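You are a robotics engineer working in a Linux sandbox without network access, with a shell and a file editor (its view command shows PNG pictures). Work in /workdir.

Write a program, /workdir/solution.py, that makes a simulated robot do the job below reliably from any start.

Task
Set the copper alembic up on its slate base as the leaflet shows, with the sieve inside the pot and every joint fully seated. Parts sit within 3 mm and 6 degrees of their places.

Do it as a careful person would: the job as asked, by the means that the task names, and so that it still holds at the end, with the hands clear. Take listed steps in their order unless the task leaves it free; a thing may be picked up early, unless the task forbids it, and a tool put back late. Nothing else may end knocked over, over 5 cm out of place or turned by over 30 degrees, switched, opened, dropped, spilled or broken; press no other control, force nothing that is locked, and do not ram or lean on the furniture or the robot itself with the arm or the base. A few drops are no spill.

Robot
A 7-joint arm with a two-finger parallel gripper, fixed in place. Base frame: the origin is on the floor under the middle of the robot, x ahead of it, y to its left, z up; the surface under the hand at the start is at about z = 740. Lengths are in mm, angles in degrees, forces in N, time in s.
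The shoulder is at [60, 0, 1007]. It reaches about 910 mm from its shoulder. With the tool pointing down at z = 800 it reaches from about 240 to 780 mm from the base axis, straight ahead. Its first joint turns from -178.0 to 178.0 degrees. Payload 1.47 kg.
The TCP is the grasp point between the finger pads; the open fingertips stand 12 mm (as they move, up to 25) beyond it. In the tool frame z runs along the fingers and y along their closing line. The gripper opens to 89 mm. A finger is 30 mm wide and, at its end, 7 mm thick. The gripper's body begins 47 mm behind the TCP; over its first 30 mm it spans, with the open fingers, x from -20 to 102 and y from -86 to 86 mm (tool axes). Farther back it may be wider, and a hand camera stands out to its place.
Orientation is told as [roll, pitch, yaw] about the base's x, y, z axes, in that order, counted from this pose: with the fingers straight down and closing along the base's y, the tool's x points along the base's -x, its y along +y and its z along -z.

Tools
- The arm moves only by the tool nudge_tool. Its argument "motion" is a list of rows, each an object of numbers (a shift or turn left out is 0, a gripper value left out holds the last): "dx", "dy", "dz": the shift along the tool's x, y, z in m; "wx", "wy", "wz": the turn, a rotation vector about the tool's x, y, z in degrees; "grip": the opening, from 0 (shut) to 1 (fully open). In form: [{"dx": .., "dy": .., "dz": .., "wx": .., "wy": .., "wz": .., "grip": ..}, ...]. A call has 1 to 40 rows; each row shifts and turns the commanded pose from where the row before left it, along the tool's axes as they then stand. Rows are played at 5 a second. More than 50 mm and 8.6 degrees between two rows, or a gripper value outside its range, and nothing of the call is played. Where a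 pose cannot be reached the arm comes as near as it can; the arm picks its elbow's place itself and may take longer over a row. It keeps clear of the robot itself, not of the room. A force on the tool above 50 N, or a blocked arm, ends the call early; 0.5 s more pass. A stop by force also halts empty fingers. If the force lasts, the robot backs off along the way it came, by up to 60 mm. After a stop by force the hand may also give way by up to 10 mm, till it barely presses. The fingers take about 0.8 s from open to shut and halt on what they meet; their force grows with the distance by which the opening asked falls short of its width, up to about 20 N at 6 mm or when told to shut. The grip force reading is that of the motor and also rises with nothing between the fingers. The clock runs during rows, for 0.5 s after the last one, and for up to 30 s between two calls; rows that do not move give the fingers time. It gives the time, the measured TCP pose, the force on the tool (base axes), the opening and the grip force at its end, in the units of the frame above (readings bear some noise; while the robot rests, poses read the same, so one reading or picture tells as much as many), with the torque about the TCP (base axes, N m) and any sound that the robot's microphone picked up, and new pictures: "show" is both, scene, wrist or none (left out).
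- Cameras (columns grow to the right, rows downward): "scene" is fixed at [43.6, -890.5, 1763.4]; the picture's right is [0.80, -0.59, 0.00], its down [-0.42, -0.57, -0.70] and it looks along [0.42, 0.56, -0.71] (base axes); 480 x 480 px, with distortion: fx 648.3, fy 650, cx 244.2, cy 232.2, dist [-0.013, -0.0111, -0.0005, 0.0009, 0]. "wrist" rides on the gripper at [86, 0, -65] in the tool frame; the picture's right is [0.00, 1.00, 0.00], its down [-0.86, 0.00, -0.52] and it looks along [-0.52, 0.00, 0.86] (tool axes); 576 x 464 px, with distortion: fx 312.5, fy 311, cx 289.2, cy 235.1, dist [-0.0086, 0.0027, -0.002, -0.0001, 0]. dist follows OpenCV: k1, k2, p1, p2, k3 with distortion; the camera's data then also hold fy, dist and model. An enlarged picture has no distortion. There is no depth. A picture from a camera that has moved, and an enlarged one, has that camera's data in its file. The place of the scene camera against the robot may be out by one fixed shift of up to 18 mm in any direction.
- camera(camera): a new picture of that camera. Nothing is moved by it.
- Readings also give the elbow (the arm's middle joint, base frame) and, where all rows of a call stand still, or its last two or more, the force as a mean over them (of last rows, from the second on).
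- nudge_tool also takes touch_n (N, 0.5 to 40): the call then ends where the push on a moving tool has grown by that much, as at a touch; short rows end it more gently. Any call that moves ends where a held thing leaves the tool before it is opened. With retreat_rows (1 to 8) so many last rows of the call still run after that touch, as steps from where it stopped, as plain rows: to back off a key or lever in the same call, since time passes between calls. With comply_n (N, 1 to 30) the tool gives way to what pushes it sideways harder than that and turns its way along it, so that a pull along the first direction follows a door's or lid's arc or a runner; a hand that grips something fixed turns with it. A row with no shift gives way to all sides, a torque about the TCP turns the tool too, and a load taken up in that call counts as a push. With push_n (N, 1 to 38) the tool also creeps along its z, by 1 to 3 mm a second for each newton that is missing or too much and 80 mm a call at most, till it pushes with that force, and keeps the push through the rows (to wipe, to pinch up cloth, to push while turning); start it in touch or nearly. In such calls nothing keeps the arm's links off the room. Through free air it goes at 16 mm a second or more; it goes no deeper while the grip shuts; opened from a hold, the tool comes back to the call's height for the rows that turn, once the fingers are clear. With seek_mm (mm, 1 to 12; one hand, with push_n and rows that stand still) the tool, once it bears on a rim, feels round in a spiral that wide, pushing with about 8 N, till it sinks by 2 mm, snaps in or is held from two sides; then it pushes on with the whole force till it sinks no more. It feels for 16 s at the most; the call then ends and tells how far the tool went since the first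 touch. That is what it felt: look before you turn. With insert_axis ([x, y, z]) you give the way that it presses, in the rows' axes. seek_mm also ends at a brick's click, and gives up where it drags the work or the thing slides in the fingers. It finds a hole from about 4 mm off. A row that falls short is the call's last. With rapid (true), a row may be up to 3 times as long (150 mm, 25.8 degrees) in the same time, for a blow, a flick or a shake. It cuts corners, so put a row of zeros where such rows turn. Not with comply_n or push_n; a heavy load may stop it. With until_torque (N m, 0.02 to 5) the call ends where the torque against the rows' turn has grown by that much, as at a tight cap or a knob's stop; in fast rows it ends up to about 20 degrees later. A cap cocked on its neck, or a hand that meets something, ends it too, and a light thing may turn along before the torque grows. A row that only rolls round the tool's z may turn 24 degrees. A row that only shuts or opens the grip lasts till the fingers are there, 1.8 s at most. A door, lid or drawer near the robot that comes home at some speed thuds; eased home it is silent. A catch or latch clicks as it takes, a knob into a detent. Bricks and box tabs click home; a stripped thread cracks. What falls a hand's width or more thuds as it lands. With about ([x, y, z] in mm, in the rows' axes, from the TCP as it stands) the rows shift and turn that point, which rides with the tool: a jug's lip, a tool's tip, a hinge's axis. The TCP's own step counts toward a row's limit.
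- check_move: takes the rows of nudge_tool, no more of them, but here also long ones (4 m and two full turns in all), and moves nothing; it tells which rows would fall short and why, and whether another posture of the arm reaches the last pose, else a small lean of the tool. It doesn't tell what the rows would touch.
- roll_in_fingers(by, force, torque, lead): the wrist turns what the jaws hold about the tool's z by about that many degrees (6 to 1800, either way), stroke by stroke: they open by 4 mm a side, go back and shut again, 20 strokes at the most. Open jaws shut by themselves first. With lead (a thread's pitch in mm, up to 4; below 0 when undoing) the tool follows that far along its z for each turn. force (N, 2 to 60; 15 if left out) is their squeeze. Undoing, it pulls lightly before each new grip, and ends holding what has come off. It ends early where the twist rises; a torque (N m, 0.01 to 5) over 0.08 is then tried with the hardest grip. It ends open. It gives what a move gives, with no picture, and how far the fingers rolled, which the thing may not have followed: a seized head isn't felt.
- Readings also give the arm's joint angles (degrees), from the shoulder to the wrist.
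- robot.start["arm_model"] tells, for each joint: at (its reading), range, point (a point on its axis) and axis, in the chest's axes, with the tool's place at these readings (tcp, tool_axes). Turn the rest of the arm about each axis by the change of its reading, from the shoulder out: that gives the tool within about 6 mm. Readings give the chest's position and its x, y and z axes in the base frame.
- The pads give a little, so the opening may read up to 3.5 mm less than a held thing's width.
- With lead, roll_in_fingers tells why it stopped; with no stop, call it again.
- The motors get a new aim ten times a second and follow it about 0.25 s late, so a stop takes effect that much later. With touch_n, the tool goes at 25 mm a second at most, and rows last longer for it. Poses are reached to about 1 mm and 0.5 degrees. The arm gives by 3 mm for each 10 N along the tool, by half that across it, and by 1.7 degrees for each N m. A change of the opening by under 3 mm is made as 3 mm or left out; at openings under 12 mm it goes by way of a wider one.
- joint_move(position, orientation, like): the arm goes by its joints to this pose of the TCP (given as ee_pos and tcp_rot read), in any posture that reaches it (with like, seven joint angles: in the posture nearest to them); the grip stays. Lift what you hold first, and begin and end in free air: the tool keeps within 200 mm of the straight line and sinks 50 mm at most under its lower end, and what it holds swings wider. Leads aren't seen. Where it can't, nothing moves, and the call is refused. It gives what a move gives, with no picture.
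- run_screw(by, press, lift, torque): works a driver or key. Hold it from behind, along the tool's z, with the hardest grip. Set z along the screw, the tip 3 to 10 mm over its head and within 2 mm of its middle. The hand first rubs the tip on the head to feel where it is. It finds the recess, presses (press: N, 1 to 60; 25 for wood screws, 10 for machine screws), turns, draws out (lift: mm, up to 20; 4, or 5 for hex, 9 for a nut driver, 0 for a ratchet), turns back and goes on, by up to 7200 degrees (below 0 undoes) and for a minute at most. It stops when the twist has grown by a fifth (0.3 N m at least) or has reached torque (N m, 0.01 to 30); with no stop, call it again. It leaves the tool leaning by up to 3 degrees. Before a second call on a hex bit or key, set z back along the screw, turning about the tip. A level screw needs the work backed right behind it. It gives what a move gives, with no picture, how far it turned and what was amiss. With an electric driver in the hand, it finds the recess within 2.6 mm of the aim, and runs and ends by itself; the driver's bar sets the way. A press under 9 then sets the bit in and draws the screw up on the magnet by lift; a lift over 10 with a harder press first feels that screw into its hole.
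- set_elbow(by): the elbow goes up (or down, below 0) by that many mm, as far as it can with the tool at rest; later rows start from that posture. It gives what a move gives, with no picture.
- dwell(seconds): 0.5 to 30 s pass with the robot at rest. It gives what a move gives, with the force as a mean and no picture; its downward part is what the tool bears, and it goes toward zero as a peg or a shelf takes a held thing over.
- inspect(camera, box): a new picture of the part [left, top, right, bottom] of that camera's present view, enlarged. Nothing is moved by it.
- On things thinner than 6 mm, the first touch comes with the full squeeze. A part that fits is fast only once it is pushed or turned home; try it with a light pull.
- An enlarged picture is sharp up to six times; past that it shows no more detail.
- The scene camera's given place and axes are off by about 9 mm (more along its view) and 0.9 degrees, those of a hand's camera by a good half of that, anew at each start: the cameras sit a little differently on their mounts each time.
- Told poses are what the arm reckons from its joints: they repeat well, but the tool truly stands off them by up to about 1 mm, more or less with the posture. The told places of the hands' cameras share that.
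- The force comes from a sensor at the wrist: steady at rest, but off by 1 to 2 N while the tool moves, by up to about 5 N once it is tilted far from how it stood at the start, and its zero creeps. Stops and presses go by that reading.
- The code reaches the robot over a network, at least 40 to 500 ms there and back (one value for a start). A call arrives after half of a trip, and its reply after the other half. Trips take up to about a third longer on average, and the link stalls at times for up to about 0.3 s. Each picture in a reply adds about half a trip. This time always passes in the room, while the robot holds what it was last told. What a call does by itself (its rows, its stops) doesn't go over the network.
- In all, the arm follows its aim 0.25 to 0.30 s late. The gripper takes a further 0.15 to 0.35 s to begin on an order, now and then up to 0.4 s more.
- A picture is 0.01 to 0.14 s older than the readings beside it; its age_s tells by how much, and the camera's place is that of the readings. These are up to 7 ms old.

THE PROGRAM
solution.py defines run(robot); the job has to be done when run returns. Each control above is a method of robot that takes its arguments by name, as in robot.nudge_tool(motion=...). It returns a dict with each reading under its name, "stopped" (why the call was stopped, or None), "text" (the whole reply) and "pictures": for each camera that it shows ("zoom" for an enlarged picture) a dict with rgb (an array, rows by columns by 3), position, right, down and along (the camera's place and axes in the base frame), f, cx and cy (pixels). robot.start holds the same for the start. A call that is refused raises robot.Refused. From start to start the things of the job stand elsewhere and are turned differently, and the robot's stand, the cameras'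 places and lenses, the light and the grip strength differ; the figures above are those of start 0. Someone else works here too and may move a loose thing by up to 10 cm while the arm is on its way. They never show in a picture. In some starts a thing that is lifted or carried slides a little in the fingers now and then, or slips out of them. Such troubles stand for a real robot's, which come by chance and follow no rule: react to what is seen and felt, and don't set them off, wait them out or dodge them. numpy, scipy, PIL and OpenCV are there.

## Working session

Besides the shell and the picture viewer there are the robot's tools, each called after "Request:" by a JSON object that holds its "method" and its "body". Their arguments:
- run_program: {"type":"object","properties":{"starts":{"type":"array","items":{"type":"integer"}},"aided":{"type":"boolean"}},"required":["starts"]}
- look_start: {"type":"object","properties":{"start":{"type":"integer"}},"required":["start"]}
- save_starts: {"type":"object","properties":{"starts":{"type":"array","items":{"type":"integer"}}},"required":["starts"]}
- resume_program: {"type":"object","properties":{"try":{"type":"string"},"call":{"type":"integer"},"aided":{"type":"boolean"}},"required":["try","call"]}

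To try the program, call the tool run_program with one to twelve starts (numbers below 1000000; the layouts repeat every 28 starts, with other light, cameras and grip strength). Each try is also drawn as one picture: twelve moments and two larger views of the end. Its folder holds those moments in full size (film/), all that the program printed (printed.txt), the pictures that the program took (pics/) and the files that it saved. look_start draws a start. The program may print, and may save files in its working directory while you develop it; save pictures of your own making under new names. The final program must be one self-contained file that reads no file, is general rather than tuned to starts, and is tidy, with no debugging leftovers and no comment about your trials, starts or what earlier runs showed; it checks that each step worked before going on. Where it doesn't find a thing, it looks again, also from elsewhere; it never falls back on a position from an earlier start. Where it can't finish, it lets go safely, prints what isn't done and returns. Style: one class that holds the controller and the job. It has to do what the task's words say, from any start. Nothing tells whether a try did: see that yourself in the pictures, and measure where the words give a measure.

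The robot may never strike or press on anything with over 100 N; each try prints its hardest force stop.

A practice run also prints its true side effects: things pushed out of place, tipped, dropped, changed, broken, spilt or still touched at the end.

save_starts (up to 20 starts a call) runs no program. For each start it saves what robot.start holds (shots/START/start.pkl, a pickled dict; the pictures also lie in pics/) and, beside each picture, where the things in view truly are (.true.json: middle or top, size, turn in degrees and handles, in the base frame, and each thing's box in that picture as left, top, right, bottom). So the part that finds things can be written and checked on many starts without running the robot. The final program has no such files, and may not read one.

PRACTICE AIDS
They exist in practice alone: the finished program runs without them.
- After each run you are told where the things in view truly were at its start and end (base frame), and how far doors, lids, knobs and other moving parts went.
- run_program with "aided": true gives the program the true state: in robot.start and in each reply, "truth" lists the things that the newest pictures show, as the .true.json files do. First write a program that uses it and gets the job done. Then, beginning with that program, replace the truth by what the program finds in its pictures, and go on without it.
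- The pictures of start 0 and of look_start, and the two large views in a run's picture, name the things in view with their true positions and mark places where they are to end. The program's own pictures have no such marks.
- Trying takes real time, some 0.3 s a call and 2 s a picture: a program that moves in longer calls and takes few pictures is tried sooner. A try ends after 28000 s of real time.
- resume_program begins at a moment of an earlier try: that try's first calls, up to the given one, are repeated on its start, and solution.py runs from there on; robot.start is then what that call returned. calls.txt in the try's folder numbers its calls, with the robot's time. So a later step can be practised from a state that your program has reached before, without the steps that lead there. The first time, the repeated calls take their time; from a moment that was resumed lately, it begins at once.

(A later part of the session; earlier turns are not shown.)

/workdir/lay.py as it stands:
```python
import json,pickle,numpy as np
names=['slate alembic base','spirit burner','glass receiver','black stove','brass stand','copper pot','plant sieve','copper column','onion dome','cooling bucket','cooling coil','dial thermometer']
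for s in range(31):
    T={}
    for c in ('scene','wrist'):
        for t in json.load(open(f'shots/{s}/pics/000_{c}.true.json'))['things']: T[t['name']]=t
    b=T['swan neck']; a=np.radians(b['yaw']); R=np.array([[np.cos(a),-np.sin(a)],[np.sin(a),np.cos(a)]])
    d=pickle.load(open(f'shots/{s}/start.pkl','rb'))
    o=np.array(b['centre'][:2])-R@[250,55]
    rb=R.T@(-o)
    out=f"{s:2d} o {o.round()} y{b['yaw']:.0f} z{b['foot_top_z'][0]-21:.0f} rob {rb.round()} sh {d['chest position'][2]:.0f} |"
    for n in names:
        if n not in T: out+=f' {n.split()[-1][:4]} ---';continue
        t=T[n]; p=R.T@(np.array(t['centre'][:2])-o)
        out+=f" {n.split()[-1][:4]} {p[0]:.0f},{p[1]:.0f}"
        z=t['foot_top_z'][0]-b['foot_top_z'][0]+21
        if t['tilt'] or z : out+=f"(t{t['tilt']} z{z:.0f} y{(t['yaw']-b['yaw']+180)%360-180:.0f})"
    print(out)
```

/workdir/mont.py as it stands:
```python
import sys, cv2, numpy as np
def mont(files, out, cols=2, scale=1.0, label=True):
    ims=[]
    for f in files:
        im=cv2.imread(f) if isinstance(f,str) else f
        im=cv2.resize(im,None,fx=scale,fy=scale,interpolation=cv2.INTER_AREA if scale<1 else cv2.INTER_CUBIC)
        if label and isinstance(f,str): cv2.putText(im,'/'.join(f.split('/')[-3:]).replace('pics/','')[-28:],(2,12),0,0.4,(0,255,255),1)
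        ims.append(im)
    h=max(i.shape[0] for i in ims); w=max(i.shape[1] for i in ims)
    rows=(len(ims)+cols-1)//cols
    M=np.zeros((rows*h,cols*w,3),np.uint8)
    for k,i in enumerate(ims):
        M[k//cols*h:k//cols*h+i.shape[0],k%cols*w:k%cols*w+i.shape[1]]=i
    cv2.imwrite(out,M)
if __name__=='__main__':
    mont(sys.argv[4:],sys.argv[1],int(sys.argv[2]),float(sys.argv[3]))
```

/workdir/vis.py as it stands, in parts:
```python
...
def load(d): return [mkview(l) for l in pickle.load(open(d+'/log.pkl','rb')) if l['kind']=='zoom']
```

View /workdir/start0/pics/000_scene.png

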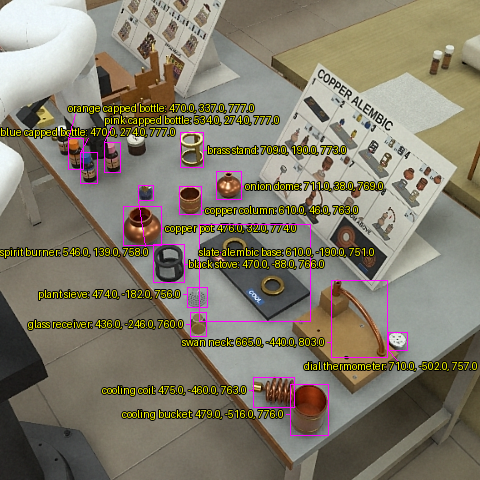

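View /workdir/start0/pics/000_wrist.png

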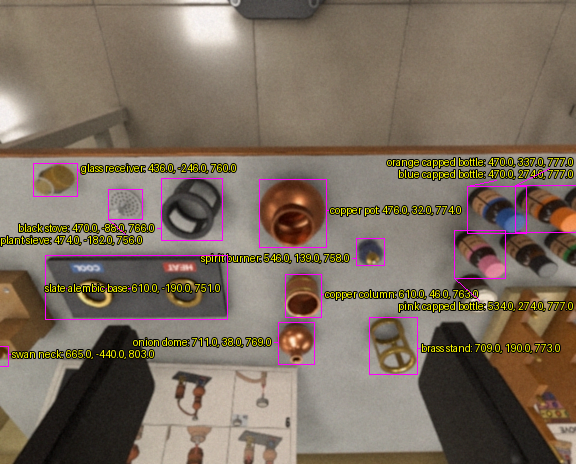

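```bash
cd /workdir; python3 lay.py; ls runs; ls runs/007_start16 runs/007_start16/pics | head -80; ls tmp
```

```text
 0 o [ 610. -190.] y-90 z740 rob [-190. -610.] sh 1007 | base 0,0 burn -329,-64 rece 56,-174 stov -102,-140 stan -380,99 pot -222,-134 siev -8,-136 colu -236,0 dome -228,101 buck 326,-131 coil 270,-135(t90 z-8 y133) ther 312,100
 1 o [530. 333.] y-45 z740 rob [-140. -610.] sh 1007 | base --- burn -325,50 rece 140,-125 stov -75,109 stan -392,-75 pot -217,-145 siev -194,-14 colu -76,-142 dome -277,-32 buck 233,-143 coil 297,-58(t90 z-3 y86) ther 297,143
 2 o [424. 368.] y-45 z740 rob [ -40. -560.] sh 1007 | base -0,-0 burn -76,-115 rece 30,-152 stov 14,131 stan -451,104 pot -258,-128 siev -198,-7 colu -187,103 dome -297,3 buck 282,-144 coil 233,129(t90 z-3 y-60) ther 199,-88
 3 o [424. 368.] y-45 z740 rob [ -40. -560.] sh 1007 | base -0,-0 burn -94,-121 rece 50,105 stov -300,63 stan -381,194 pot -317,-105 siev 108,-141 colu -161,26 dome -107,142 buck 314,-102 coil 202,-106(t90 z-3 y-142) ther -10,112
 4 o [510. -90.] y-90 z740 rob [ -90. -510.] sh 1007 | base 0,0 burn -376,146 rece 152,-140 stov 7,123 stan -363,-19 pot -216,-9 siev -5,-120 colu -233,-130 dome -151,-125 buck 274,-121 coil 226,140(t90 z-3 y99) ther 89,-115
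 5 o [530. 333.] y-45 z740 rob [-140. -610.] sh 1007 | base --- burn -393,-107 rece 169,-161 stov -62,-132 stan -213,-7 pot -251,-120 siev -133,106 colu -213,98 dome -337,61 buck 36,-145 coil 188,-100(t90 z-3 y-91) ther 279,-171
 6 o [495. 297.] y-45 z740 rob [-140. -560.] sh 1007 | base -0,-0 burn -164,25 rece 325,-163 stov -130,-118 stan -260,-46 pot -413,102 siev -82,117 colu 76,140 dome -352,-83 buck 328,-91 coil 211,-161(t90 z-3 y42) ther 149,114
 7 o [389. 403.] y-45 z740 rob [  10. -560.] sh 1007 | base -0,-0 burn -325,-149 rece 122,-120 stov -232,-118 stan -32,122 pot -354,83 siev -78,-113 colu -338,-67 dome -231,20 buck 207,230 coil 284,-3(t0 z4 y0) ther 191,-161
 8 o [424. 368.] y-45 z740 rob [ -40. -560.] sh 1007 | base --- burn -81,-144 rece 249,-110 stov -264,-156 stan -412,78 pot -242,-52 siev 15,146 colu -263,79 dome -118,153 buck 110,-156 coil 197,132(t90 z-3 y-133) ther 321,107
 9 o [353. 368.] y-45 z740 rob [  10. -510.] sh 1007 | base --- burn -392,-89 rece 231,-113 stov -31,-130 stan -356,13 pot -257,-46 siev 313,-67 colu -84,109 dome -176,138 buck 86,-122 coil 202,131(t90 z-3 y-111) ther 305,113
10 o [495. 368.] y-45 z740 rob [ -90. -610.] sh 1007 | base --- burn -321,34 rece 225,-113 stov -12,-121 stan -405,17 pot -410,151 siev 292,-173 colu -266,-41 dome -202,91 buck 155,-134 coil 309,-135(t90 z-4 y20) ther 11,103
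11 o [495. 226.] y-45 z740 rob [-191. -510.] sh 1007 | base -0,-0 burn -256,5 rece 64,133 stov -106,-105 stan -367,-47 pot -231,-85 siev 328,-76 colu -29,121 dome -150,118 buck 293,121 coil 269,-171(t90 z-3 y62) ther 169,-139
12 o [389. 403.] y-45 z740 rob [  10. -560.] sh 1007 | base -0,-0 burn -327,48 rece 110,127 stov 63,-111 stan -320,-38 pot -258,-162 siev -139,-106 colu -63,-143 dome -229,69 buck 328,-128 coil 142,-131(t90 z-3 y163) ther 1,136
13 o [424. 368.] y-45 z740 rob [ -40. -560.] sh 1007 | base -0,-0 burn -261,39 rece 250,-135 stov -110,-141 stan -294,-37 pot -212,-163 siev 132,104 colu -418,101 dome -214,160 buck 229,136 coil 166,-55(t90 z-3 y27) ther 121,-135
14 o [560.  60.] y-90 z740 rob [  60. -560.] sh 1007 | base --- burn -251,41 rece 187,156 stov 117,-110 stan -133,-118 pot -347,-53 siev 81,122 colu -220,-31 dome -356,128 buck 252,-89 coil 339,126(t90 z-3 y-94) ther -17,-180
15 o [389. 403.] y-45 z740 rob [  10. -560.] sh 1007 | base --- burn -317,-173 rece 252,177 stov -203,-149 stan -418,92 pot -288,-36 siev 200,-145 colu -189,-45 dome -200,100 buck 293,-132 coil -16,-125(t90 z-3 y-82) ther 68,124
16 o [459. 262.] y-45 z740 rob [-140. -510.] sh 1007 | base 0,1 burn -391,-126 rece 184,-113 stov -371,-48 stan -125,-121 pot -250,1 siev 170,138 colu -311,149 dome -91,137 buck 283,-107 coil -0,-127(t90 z-3 y60) ther 222,-180
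17 o [530. 333.] y-45 z740 rob [-140. -610.] sh 1007 | base --- burn -297,-120 rece 160,-114 stov -389,-9 stan -222,-22 pot -217,-137 siev -91,-103 colu -220,64 dome -359,97 buck 246,-98 coil 81,-107(t90 z-3 y19) ther 295,-181
18 o [459. 403.] y-45 z740 rob [ -40. -610.] sh 1007 | base 0,1 burn -317,68 rece 174,-91 stov -209,-7 stan -405,138 pot -373,-151 siev 15,-106 colu -77,-155 dome -156,113 buck 263,166 coil 285,-2(t0 z4 y0) ther 263,-103
19 o [389. 403.] y-45 z740 rob [  10. -560.] sh 1007 | base --- burn -278,66 rece 334,-76 stov -161,-135 stan -377,66 pot -286,-119 siev 189,-54 colu -381,-71 dome -145,115 buck 223,-129 coil 56,-133(t90 z-3 y-165) ther 111,92
20 o [601. 332.] y-45 z740 rob [-191. -660.] sh 1007 | base -0,-0 burn -385,-84 rece 34,-135 stov -147,-121 stan -285,-17 pot -281,-128 siev -208,157 colu -372,10 dome -386,-156 buck 262,-93 coil 140,-130(t90 z-3 y-3) ther 72,124
21 o [459. 333.] y-45 z740 rob [ -89. -560.] sh 1007 | base 1,-0 burn -314,-10 rece 17,-100 stov -101,-128 stan -439,83 pot -270,-94 siev -21,152 colu -222,11 dome -278,123 buck 293,-156 coil 237,-65(t90 z-3 y60) ther 280,127
22 o [424. 297.] y-45 z740 rob [ -90. -510.] sh 1007 | base -0,-0 burn -420,-7 rece 331,-72 stov -97,-145 stan -235,3 pot -251,-132 siev -47,93 colu -250,163 dome -368,113 buck 181,-114 coil 218,111(t90 z-3 y-69) ther 113,102
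23 o [565. 156.] y-45 z740 rob [-290. -510.] sh 1007 | base --- burn -390,-56 rece 309,-155 stov -210,-155 stan -384,182 pot -229,-38 siev 63,-111 colu -210,187 dome -84,129 buck -26,-140 coil 200,-125(t90 z-3 y119) ther 63,119
24 o [495. 368.] y-45 z740 rob [ -90. -610.] sh 1007 | base -0,-0 burn -244,-91 rece 307,-83 stov -358,-127 stan -308,210 pot -193,100 siev -86,-117 colu -166,-110 dome -307,1 buck 80,-120 coil -5,124(t90 z-3 y-93) ther 217,-72
25 o [530. 332.] y-45 z740 rob [-140. -610.] sh 1007 | base -0,-0 burn -169,72 rece 261,-57 stov -193,-86 stan -306,90 pot -292,-68 siev 3,115 colu -72,124 dome -75,-120 buck 262,-141 coil 116,-93(t90 z-3 y82) ther 105,133
26 o [460. 260.] y-90 z740 rob [ 260. -460.] sh 1007 | base 0,0 burn -355,-142 rece 64,126 stov -103,-145 stan -196,-24 pot -249,106 siev 0,135 colu -275,-120 dome -400,138 buck 319,-60 coil 286,180(t90 z-3 y-113) ther 58,-132
27 o [495. 297.] y-45 z740 rob [-140. -560.] sh 1007 | base -0,-0 burn -338,-11 rece 84,-114 stov -260,146 stan -213,-22 pot -263,-139 siev 152,146 colu -40,-143 dome -13,126 buck 315,-118 coil 203,-106(t90 z-3 y-103) ther 175,-178
28 o [ 610. -190.] y-90 z740 rob [-190. -610.] sh 1007 | base --- burn -329,-64 rece 57,-174 stov -102,-140 stan -379,99 pot -222,-134 siev -8,-136 colu -236,0 dome -228,101 buck 326,-131 coil 270,-135(t90 z-8 y133) ther 312,100
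29 o [530. 333.] y-45 z740 rob [-140. -610.] sh 1007 | base 0,-1 burn -325,50 rece 140,-125 stov -75,109 stan -392,-75 pot -217,-145 siev -194,-14 colu -76,-142 dome -277,-32 buck 233,-143 coil 297,-58(t90 z-3 y86) ther 297,143
30 o [424. 368.] y-45 z740 rob [ -40. -560.] sh 1007 | base -0,-0 burn -76,-115 rece 30,-152 stov 14,131 stan -451,104 pot -258,-128 siev -198,-7 colu -187,103 dome -297,3 buck 282,-144 coil 233,129(t90 z-3 y-60) ther 199,-88
002_start1
004_start0
005_start0
006_start0
007_start16
007_start20
007_start27
runs/007_start16:
calls.txt
film
film.png
log.pkl
pics
printed.txt
solution.py

runs/007_start16/pics:
000_scene.json
000_scene.png
000_wrist.json
000_wrist.png
005_zoom.json
005_zoom.png
008_zoom.json
008_zoom.png
012_zoom.json
012_zoom.png
016_zoom.json
016_zoom.png
019_zoom.json
019_zoom.png
023_zoom.json
023_zoom.png
027_zoom.json
027_zoom.png
031_zoom.json
031_zoom.png
037_zoom.json
037_zoom.png
042_zoom.json
042_zoom.png
048_zoom.json
048_zoom.png
053_zoom.json
053_zoom.png
059_zoom.json
059_zoom.png
064_zoom.json
064_zoom.png
070_zoom.json
070_zoom.png
075_zoom.json
075_zoom.png
081_zoom.json
081_zoom.png
086_zoom.json
086_zoom.png
092_zoom.json
092_zoom.png
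097_zoom.json
097_zoom.png
103_zoom.json
103_zoom.png
107_zoom.json
107_zoom.png
116_zoom.json
116_zoom.png
121_zoom.json
121_zoom.png
127_zoom.json
127_zoom.png
133_zoom.json
133_zoom.png
139_zoom.json
139_zoom.png
a.png
b.png
cal.pkl
```

```bash
cd /workdir; python3 - <<'E'
import pickle
for r in ['005_start0','006_start0','007_start16','007_start27','007_start20']:
    L=pickle.load(open(f'runs/{r}/log.pkl','rb'))
    print(r,[(i,l['tag']) for i,l in enumerate(L)])
E
sed -n 336,352p core.py; ls runs/004_start0/pics runs/002_start1/pics
```

```text
005_start0 [(0, ''), (1, ''), (2, 'slate'), (3, 'slate'), (4, 'slate'), (5, 'slate'), (6, 'slate'), (7, 'slate'), (8, 'slate'), (9, 'slate'), (10, 'slate'), (11, 'slate'), (12, 'slate'), (13, 'slate'), (14, 'slate'), (15, 'slate'), (16, 'slate'), (17, 'spirit burner'), (18, 'spirit burner'), (19, 'brass stand'), (20, 'brass stand'), (21, 'onion dome'), (22, 'onion dome'), (23, 'copper column'), (24, 'copper column'), (25, 'copper pot'), (26, 'copper pot'), (27, 'black stove'), (28, 'black stove'), (29, 'plant sieve'), (30, 'plant sieve'), (31, 'glass receiver'), (32, 'glass receiver'), (33, 'cooling coil'), (34, 'cooling coil'), (35, 'cooling bucket'), (36, 'cooling bucket'), (37, 'swan neck'), (38, 'swan neck'), (39, 'dial thermometer'), (40, 'dial thermometer'), (41, 'dial thermometer')]
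006_start0 [(0, ''), (1, ''), (2, ''), (3, ''), (4, ''), (5, ''), (6, ''), (7, ''), (8, ''), (9, ''), (10, ''), (11, '')]
007_start16 [(0, ''), (1, ''), (2, 'slate'), (3, 'slate'), (4, 'slate'), (5, 'slate'), (6, 'slate'), (7, 'slate'), (8, 'slate'), (9, 'slate'), (10, 'spirit burner'), (11, 'spirit burner'), (12, 'glass receiver'), (13, 'glass receiver'), (14, 'brass stand'), (15, 'brass stand'), (16, 'cooling bucket'), (17, 'cooling bucket'), (18, 'cooling coil'), (19, 'cooling coil'), (20, 'swan neck'), (21, 'swan neck'), (22, 'dial thermometer'), (23, 'dial thermometer'), (24, 'glass receiver'), (25, 'brass stand'), (26, 'cooling bucket'), (27, 'cooling coil'), (28, 'dial thermometer')]
007_start27 [(0, ''), (1, ''), (2, 'slate'), (3, 'slate'), (4, 'slate'), (5, 'slate'), (6, 'slate'), (7, 'slate'), (8, 'slate'), (9, 'slate'), (10, 'glass receiver'), (11, 'glass receiver'), (12, 'copper pot'), (13, 'copper pot'), (14, 'copper column'), (15, 'copper column'), (16, 'cooling bucket'), (17, 'cooling bucket'), (18, 'cooling coil'), (19, 'cooling coil'), (20, 'swan neck'), (21, 'swan neck'), (22, 'dial thermometer'), (23, 'dial thermometer'), (24, 'glass receiver'), (25, 'copper column'), (26, 'cooling bucket'), (27, 'cooling coil'), (28, 'dial thermometer')]
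007_start20 [(0, ''), (1, ''), (2, 'slate'), (3, 'slate'), (4, 'slate'), (5, 'slate'), (6, 'slate'), (7, 'slate'), (8, 'slate'), (9, 'slate'), (10, 'glass receiver'), (11, 'glass receiver'), (12, 'black stove'), (13, 'black stove'), (14, 'copper pot'), (15, 'copper pot'), (16, 'onion dome'), (17, 'onion dome'), (18, 'cooling coil'), (19, 'cooling coil'), (20, 'swan neck'), (21, 'glass receiver'), (22, 'cooling coil')]


# ---------------------------------------------------------------- the job

class AlembicBuilder:
    """Moves the arm, finds the parts and puts the still together."""

    def __init__(self, robot):
        self.robot = robot
        start = robot.start
        self.note(start)
        self.aim = self.tool
        arm, chest = start["arm_model"], frame(start["chest position"])
        chest[:3, :3] = np.array(start["chest axes"]).T
        self.pivots = mapped(chest, arm["point"])
        self.axles = unit(np.array(arm["axis"]) @ chest[:3, :3].T)
        self.zero_angles, self.zero_tool = np.array(arm["at"]), self.tool
runs/002_start1/pics:
000_scene.json
000_scene.png
000_wrist.json
000_wrist.png

runs/004_start0/pics:
000_scene.json
000_scene.png
000_wrist.json
000_wrist.png
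001_zoom.json
001_zoom.png
002_zoom.json
002_zoom.png
003_zoom.json
003_zoom.png
004_zoom.json
004_zoom.png
005_zoom.json
005_zoom.png
006_zoom.json
006_zoom.png
007_zoom.json
007_zoom.png
008_zoom.json
008_zoom.png
```

```bash
cd /workdir; python3 - <<'E'
import pickle,cv2
from mont import mont
L=pickle.load(open('runs/005_start0/log.pkl','rb'))
L16=pickle.load(open('runs/007_start16/log.pkl','rb'))
L27=pickle.load(open('runs/007_start27/log.pkl','rb'))
L20=pickle.load(open('runs/007_start20/log.pkl','rb'))
ims=[L[i]['pic']['rgb'][...,::-1].copy() for i in (17,21,25,27,29,33)]+[L16[i]['pic']['rgb'][...,::-1].copy() for i in (20,21,27)]+[L27[i]['pic']['rgb'][...,::-1].copy() for i in (20,21,27)]
print([i.shape for i in ims])
mont(ims,'tmp/m.png',4,0.55)
E
python3 mont.py tmp/m2.png 3 0.6 runs/004_start0/pics/00[1-6]_zoom.png
```

```text
[(461, 576, 3), (461, 576, 3), (461, 576, 3), (461, 576, 3), (461, 576, 3), (461, 576, 3), (461, 576, 3), (461, 576, 3), (461, 576, 3), (461, 576, 3), (461, 576, 3), (461, 576, 3)]
```

View /workdir/tmp/m.png

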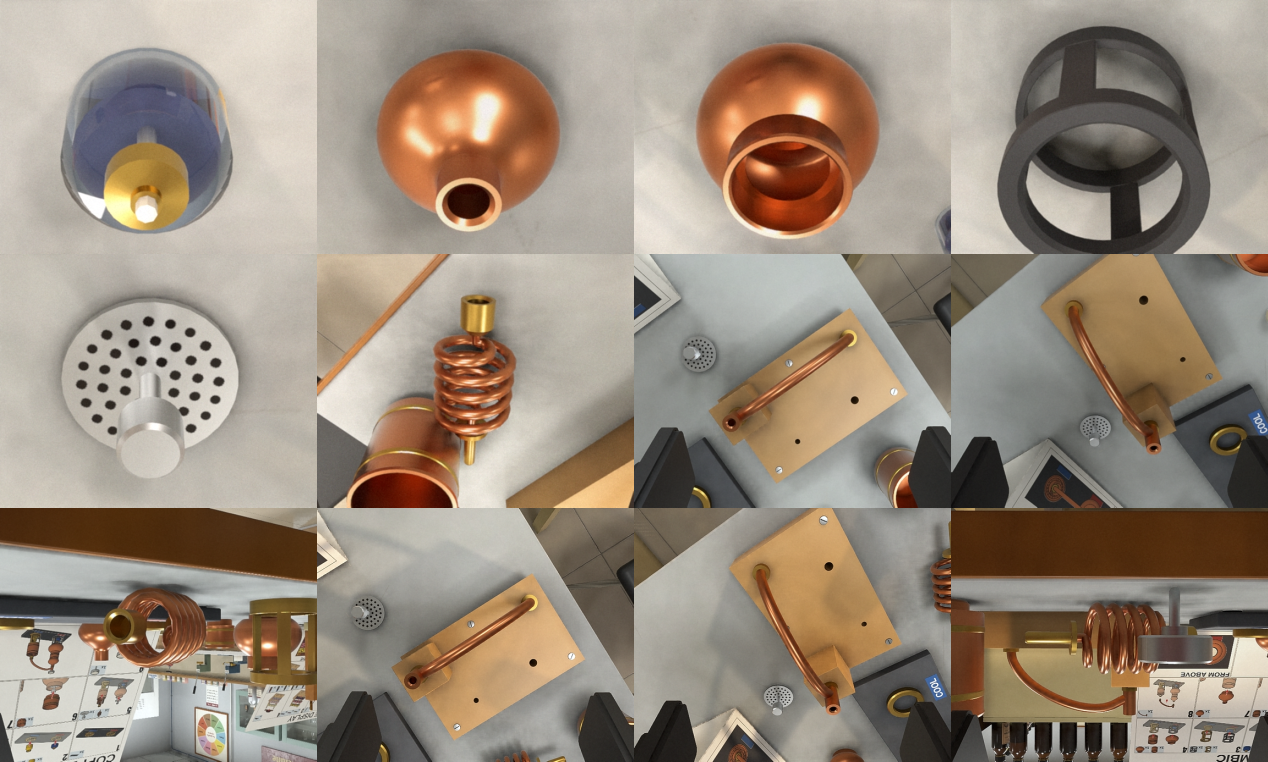

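View /workdir/tmp/m2.png

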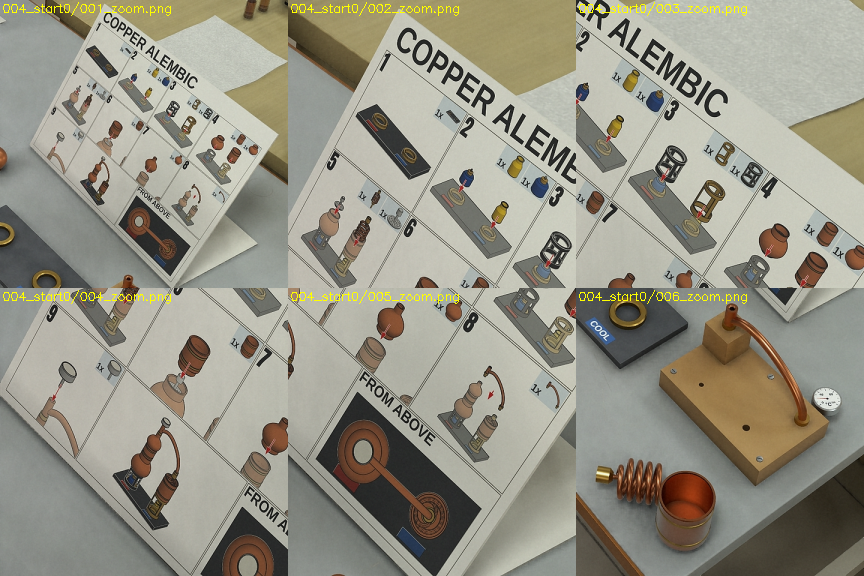

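```bash
cd /workdir; sed -n 296,338p core.py; python3 - <<'E'
import json
d=json.load(open('/workdir/shots/0/pics/000_scene.true.json'))
for t in d['things']: print(t)
import pickle
s=pickle.load(open('/workdir/shots/0/start.pkl','rb'))
print(s['arm_model']['range'], s.keys())
E
```

```text
    pose[:3, :3] = Rotation.from_matrix(axes).as_matrix()
    return pose


def pixels(view, local):
    return view.centre + view.focal * local[..., :2] / np.maximum(local[..., 2:], 1.0)


def read_at(image, where):
    """The image's values at these pixels, zero outside."""
    column, row = np.round(np.moveaxis(where, -1, 0)).astype(int)
    inside = (column >= 0) & (row >= 0) & (column < image.shape[1]) & (row < image.shape[0])
    return image[row * inside, column * inside] * inside


def edge_profiles(view, where, normals, offsets):
    """How strong an edge runs across each normal, at these offsets along it (0 to 1)."""
    def sample(shift):
        spots = where[:, None] + normals[:, None] * (offsets + shift)[:, None]
        return cv2.remap(view.image, spots.astype(np.float32), None, cv2.INTER_LINEAR,
                         borderMode=cv2.BORDER_REPLICATE)
    step = norm(sample(0.75) - sample(-0.75), axis=2)
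    return step ** 2 / (step ** 2 + 0.15 ** 2)


def ramp(value, low, high):
    return np.clip((value - low) / (high - low), 0, 1)


def colour_maps(view, table_colour):
    """How much each pixel looks like each material, judged against the colour of the table."""
    tint = view.image - table_colour
    light, warm, yellow = tint.mean(2), tint[..., 0] - tint[..., 1], tint[..., 1] - tint[..., 2]
    grey = ramp(np.hypot(warm, yellow), 0.25, 0.12)
    specks = cv2.morphologyEx(light, cv2.MORPH_BLACKHAT, np.ones((7, 7), np.uint8))
    return {"copper": ramp(warm, 0.12, 0.28) * ramp(warm - 0.6 * yellow, -0.05, 0.08),
            "brass": ramp(yellow, 0.15, 0.35) * ramp(0.6 * yellow - warm, -0.05, 0.08),
            "red": ramp(warm - yellow, 0.15, 0.35), "blue": ramp(-yellow, 0.06, 0.2),
            "dark": grey * ramp(light, -0.35, -0.65), "pale": grey * ramp(light, -0.5, -0.2),
            "dotted": grey * ramp(cv2.blur(specks, (7, 7)), 0.01, 0.05)}


# ---------------------------------------------------------------- the job
{'name': 'spirit burner', 'centre': [546.0, 139.0, 758.0], 'size': [34.0, 34.0, 37.0], 'yaw': 98.0, 'tilt': 0, 'foot_top_z': [740.0, 777.0], 'box': [138, 185, 153, 200]}
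{'name': 'glass receiver', 'centre': [436.0, -246.0, 760.0], 'size': [30.0, 30.0, 40.0], 'yaw': -80.0, 'tilt': 0, 'foot_top_z': [740.0, 780.0], 'box': [190, 312, 206, 336]}
{'name': 'black stove', 'centre': [470.0, -88.0, 766.0], 'size': [59.0, 59.0, 52.0], 'yaw': 48.0, 'tilt': 0, 'foot_top_z': [740.0, 792.0], 'box': [153, 244, 184, 282]}
{'name': 'brass stand', 'centre': [709.0, 190.0, 773.0], 'size': [55.0, 55.0, 66.0], 'yaw': -179.0, 'tilt': 0, 'foot_top_z': [740.0, 806.0], 'box': [180, 132, 203, 167]}
{'name': 'copper pot', 'centre': [476.0, 32.0, 774.0], 'size': [82.0, 82.0, 68.0], 'yaw': 13.0, 'tilt': 0, 'foot_top_z': [740.0, 808.0], 'box': [123, 206, 161, 245]}
{'name': 'plant sieve', 'centre': [474.0, -182.0, 756.0], 'size': [41.0, 41.0, 32.0], 'yaw': -2.0, 'tilt': 0, 'foot_top_z': [740.0, 772.0], 'box': [187, 287, 207, 307]}
{'name': 'copper column', 'centre': [610.0, 46.0, 763.0], 'size': [48.0, 48.0, 46.0], 'yaw': -31.0, 'tilt': 0, 'foot_top_z': [740.0, 786.0], 'box': [179, 186, 201, 214]}
{'name': 'onion dome', 'centre': [711.0, 38.0, 769.0], 'size': [59.0, 59.0, 58.0], 'yaw': 137.0, 'tilt': 0, 'foot_top_z': [740.0, 798.0], 'box': [216, 171, 241, 199]}
{'name': 'cooling bucket', 'centre': [479.0, -516.0, 776.0], 'size': [59.0, 59.0, 72.0], 'yaw': -83.0, 'tilt': 0, 'foot_top_z': [740.0, 812.0], 'box': [290, 384, 328, 435]}
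{'name': 'cooling coil', 'centre': [475.0, -460.0, 763.0], 'size': [50.0, 50.0, 112.0], 'yaw': 43.0, 'tilt': 90, 'foot_top_z': [732.0, 794.0], 'box': [253, 377, 294, 407]}
{'name': 'swan neck', 'centre': [665.0, -440.0, 803.0], 'size': [147.0, 17.0, 85.0], 'yaw': -90.0, 'tilt': 0, 'foot_top_z': [761.0, 846.0], 'box': [331, 280, 387, 357]}
{'name': 'dial thermometer', 'centre': [710.0, -502.0, 757.0], 'size': [34.0, 34.0, 34.0], 'yaw': -35.0, 'tilt': 0, 'foot_top_z': [740.0, 774.0], 'box': [388, 332, 407, 350]}
{'name': 'blue capped bottle', 'centre': [470.0, 274.0, 777.0], 'size': [32.0, 32.0, 73.0], 'yaw': -90.0, 'tilt': 0, 'foot_top_z': [740.0, 813.0], 'box': [80, 152, 97, 183]}
{'name': 'pink capped bottle', 'centre': [534.0, 274.0, 777.0], 'size': [32.0, 32.0, 73.0], 'yaw': -90.0, 'tilt': 0, 'foot_top_z': [740.0, 813.0], 'box': [104, 142, 120, 172]}
{'name': 'orange capped bottle', 'centre': [470.0, 337.0, 777.0], 'size': [32.0, 32.0, 73.0], 'yaw': -90.0, 'tilt': 0, 'foot_top_z': [740.0, 813.0], 'box': [68, 138, 83, 169]}
{'name': 'slate alembic base', 'centre': [610.0, -190.0, 751.0], 'size': [240.0, 110.0, 22.0], 'yaw': -90.0, 'tilt': 0, 'foot_top_z': [740.0, 762.0], 'box': [199, 224, 310, 321]}
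[[-175.0, 175.0], [-116.0, 118.0], [-175.0, 175.0], [-3.0, 181.0], [-175.0, 175.0], [-95.0, 178.0], [-175.0, 175.0]] dict_keys(['stopped', 'text', 'time', 'ee_pos', 'tcp_rot', 'force', 'torque', 'grip_width', 'grasp_force', 'joint angles', 'elbow', 'chest position', 'chest axes', 'pictures', 'arm_model'])
```

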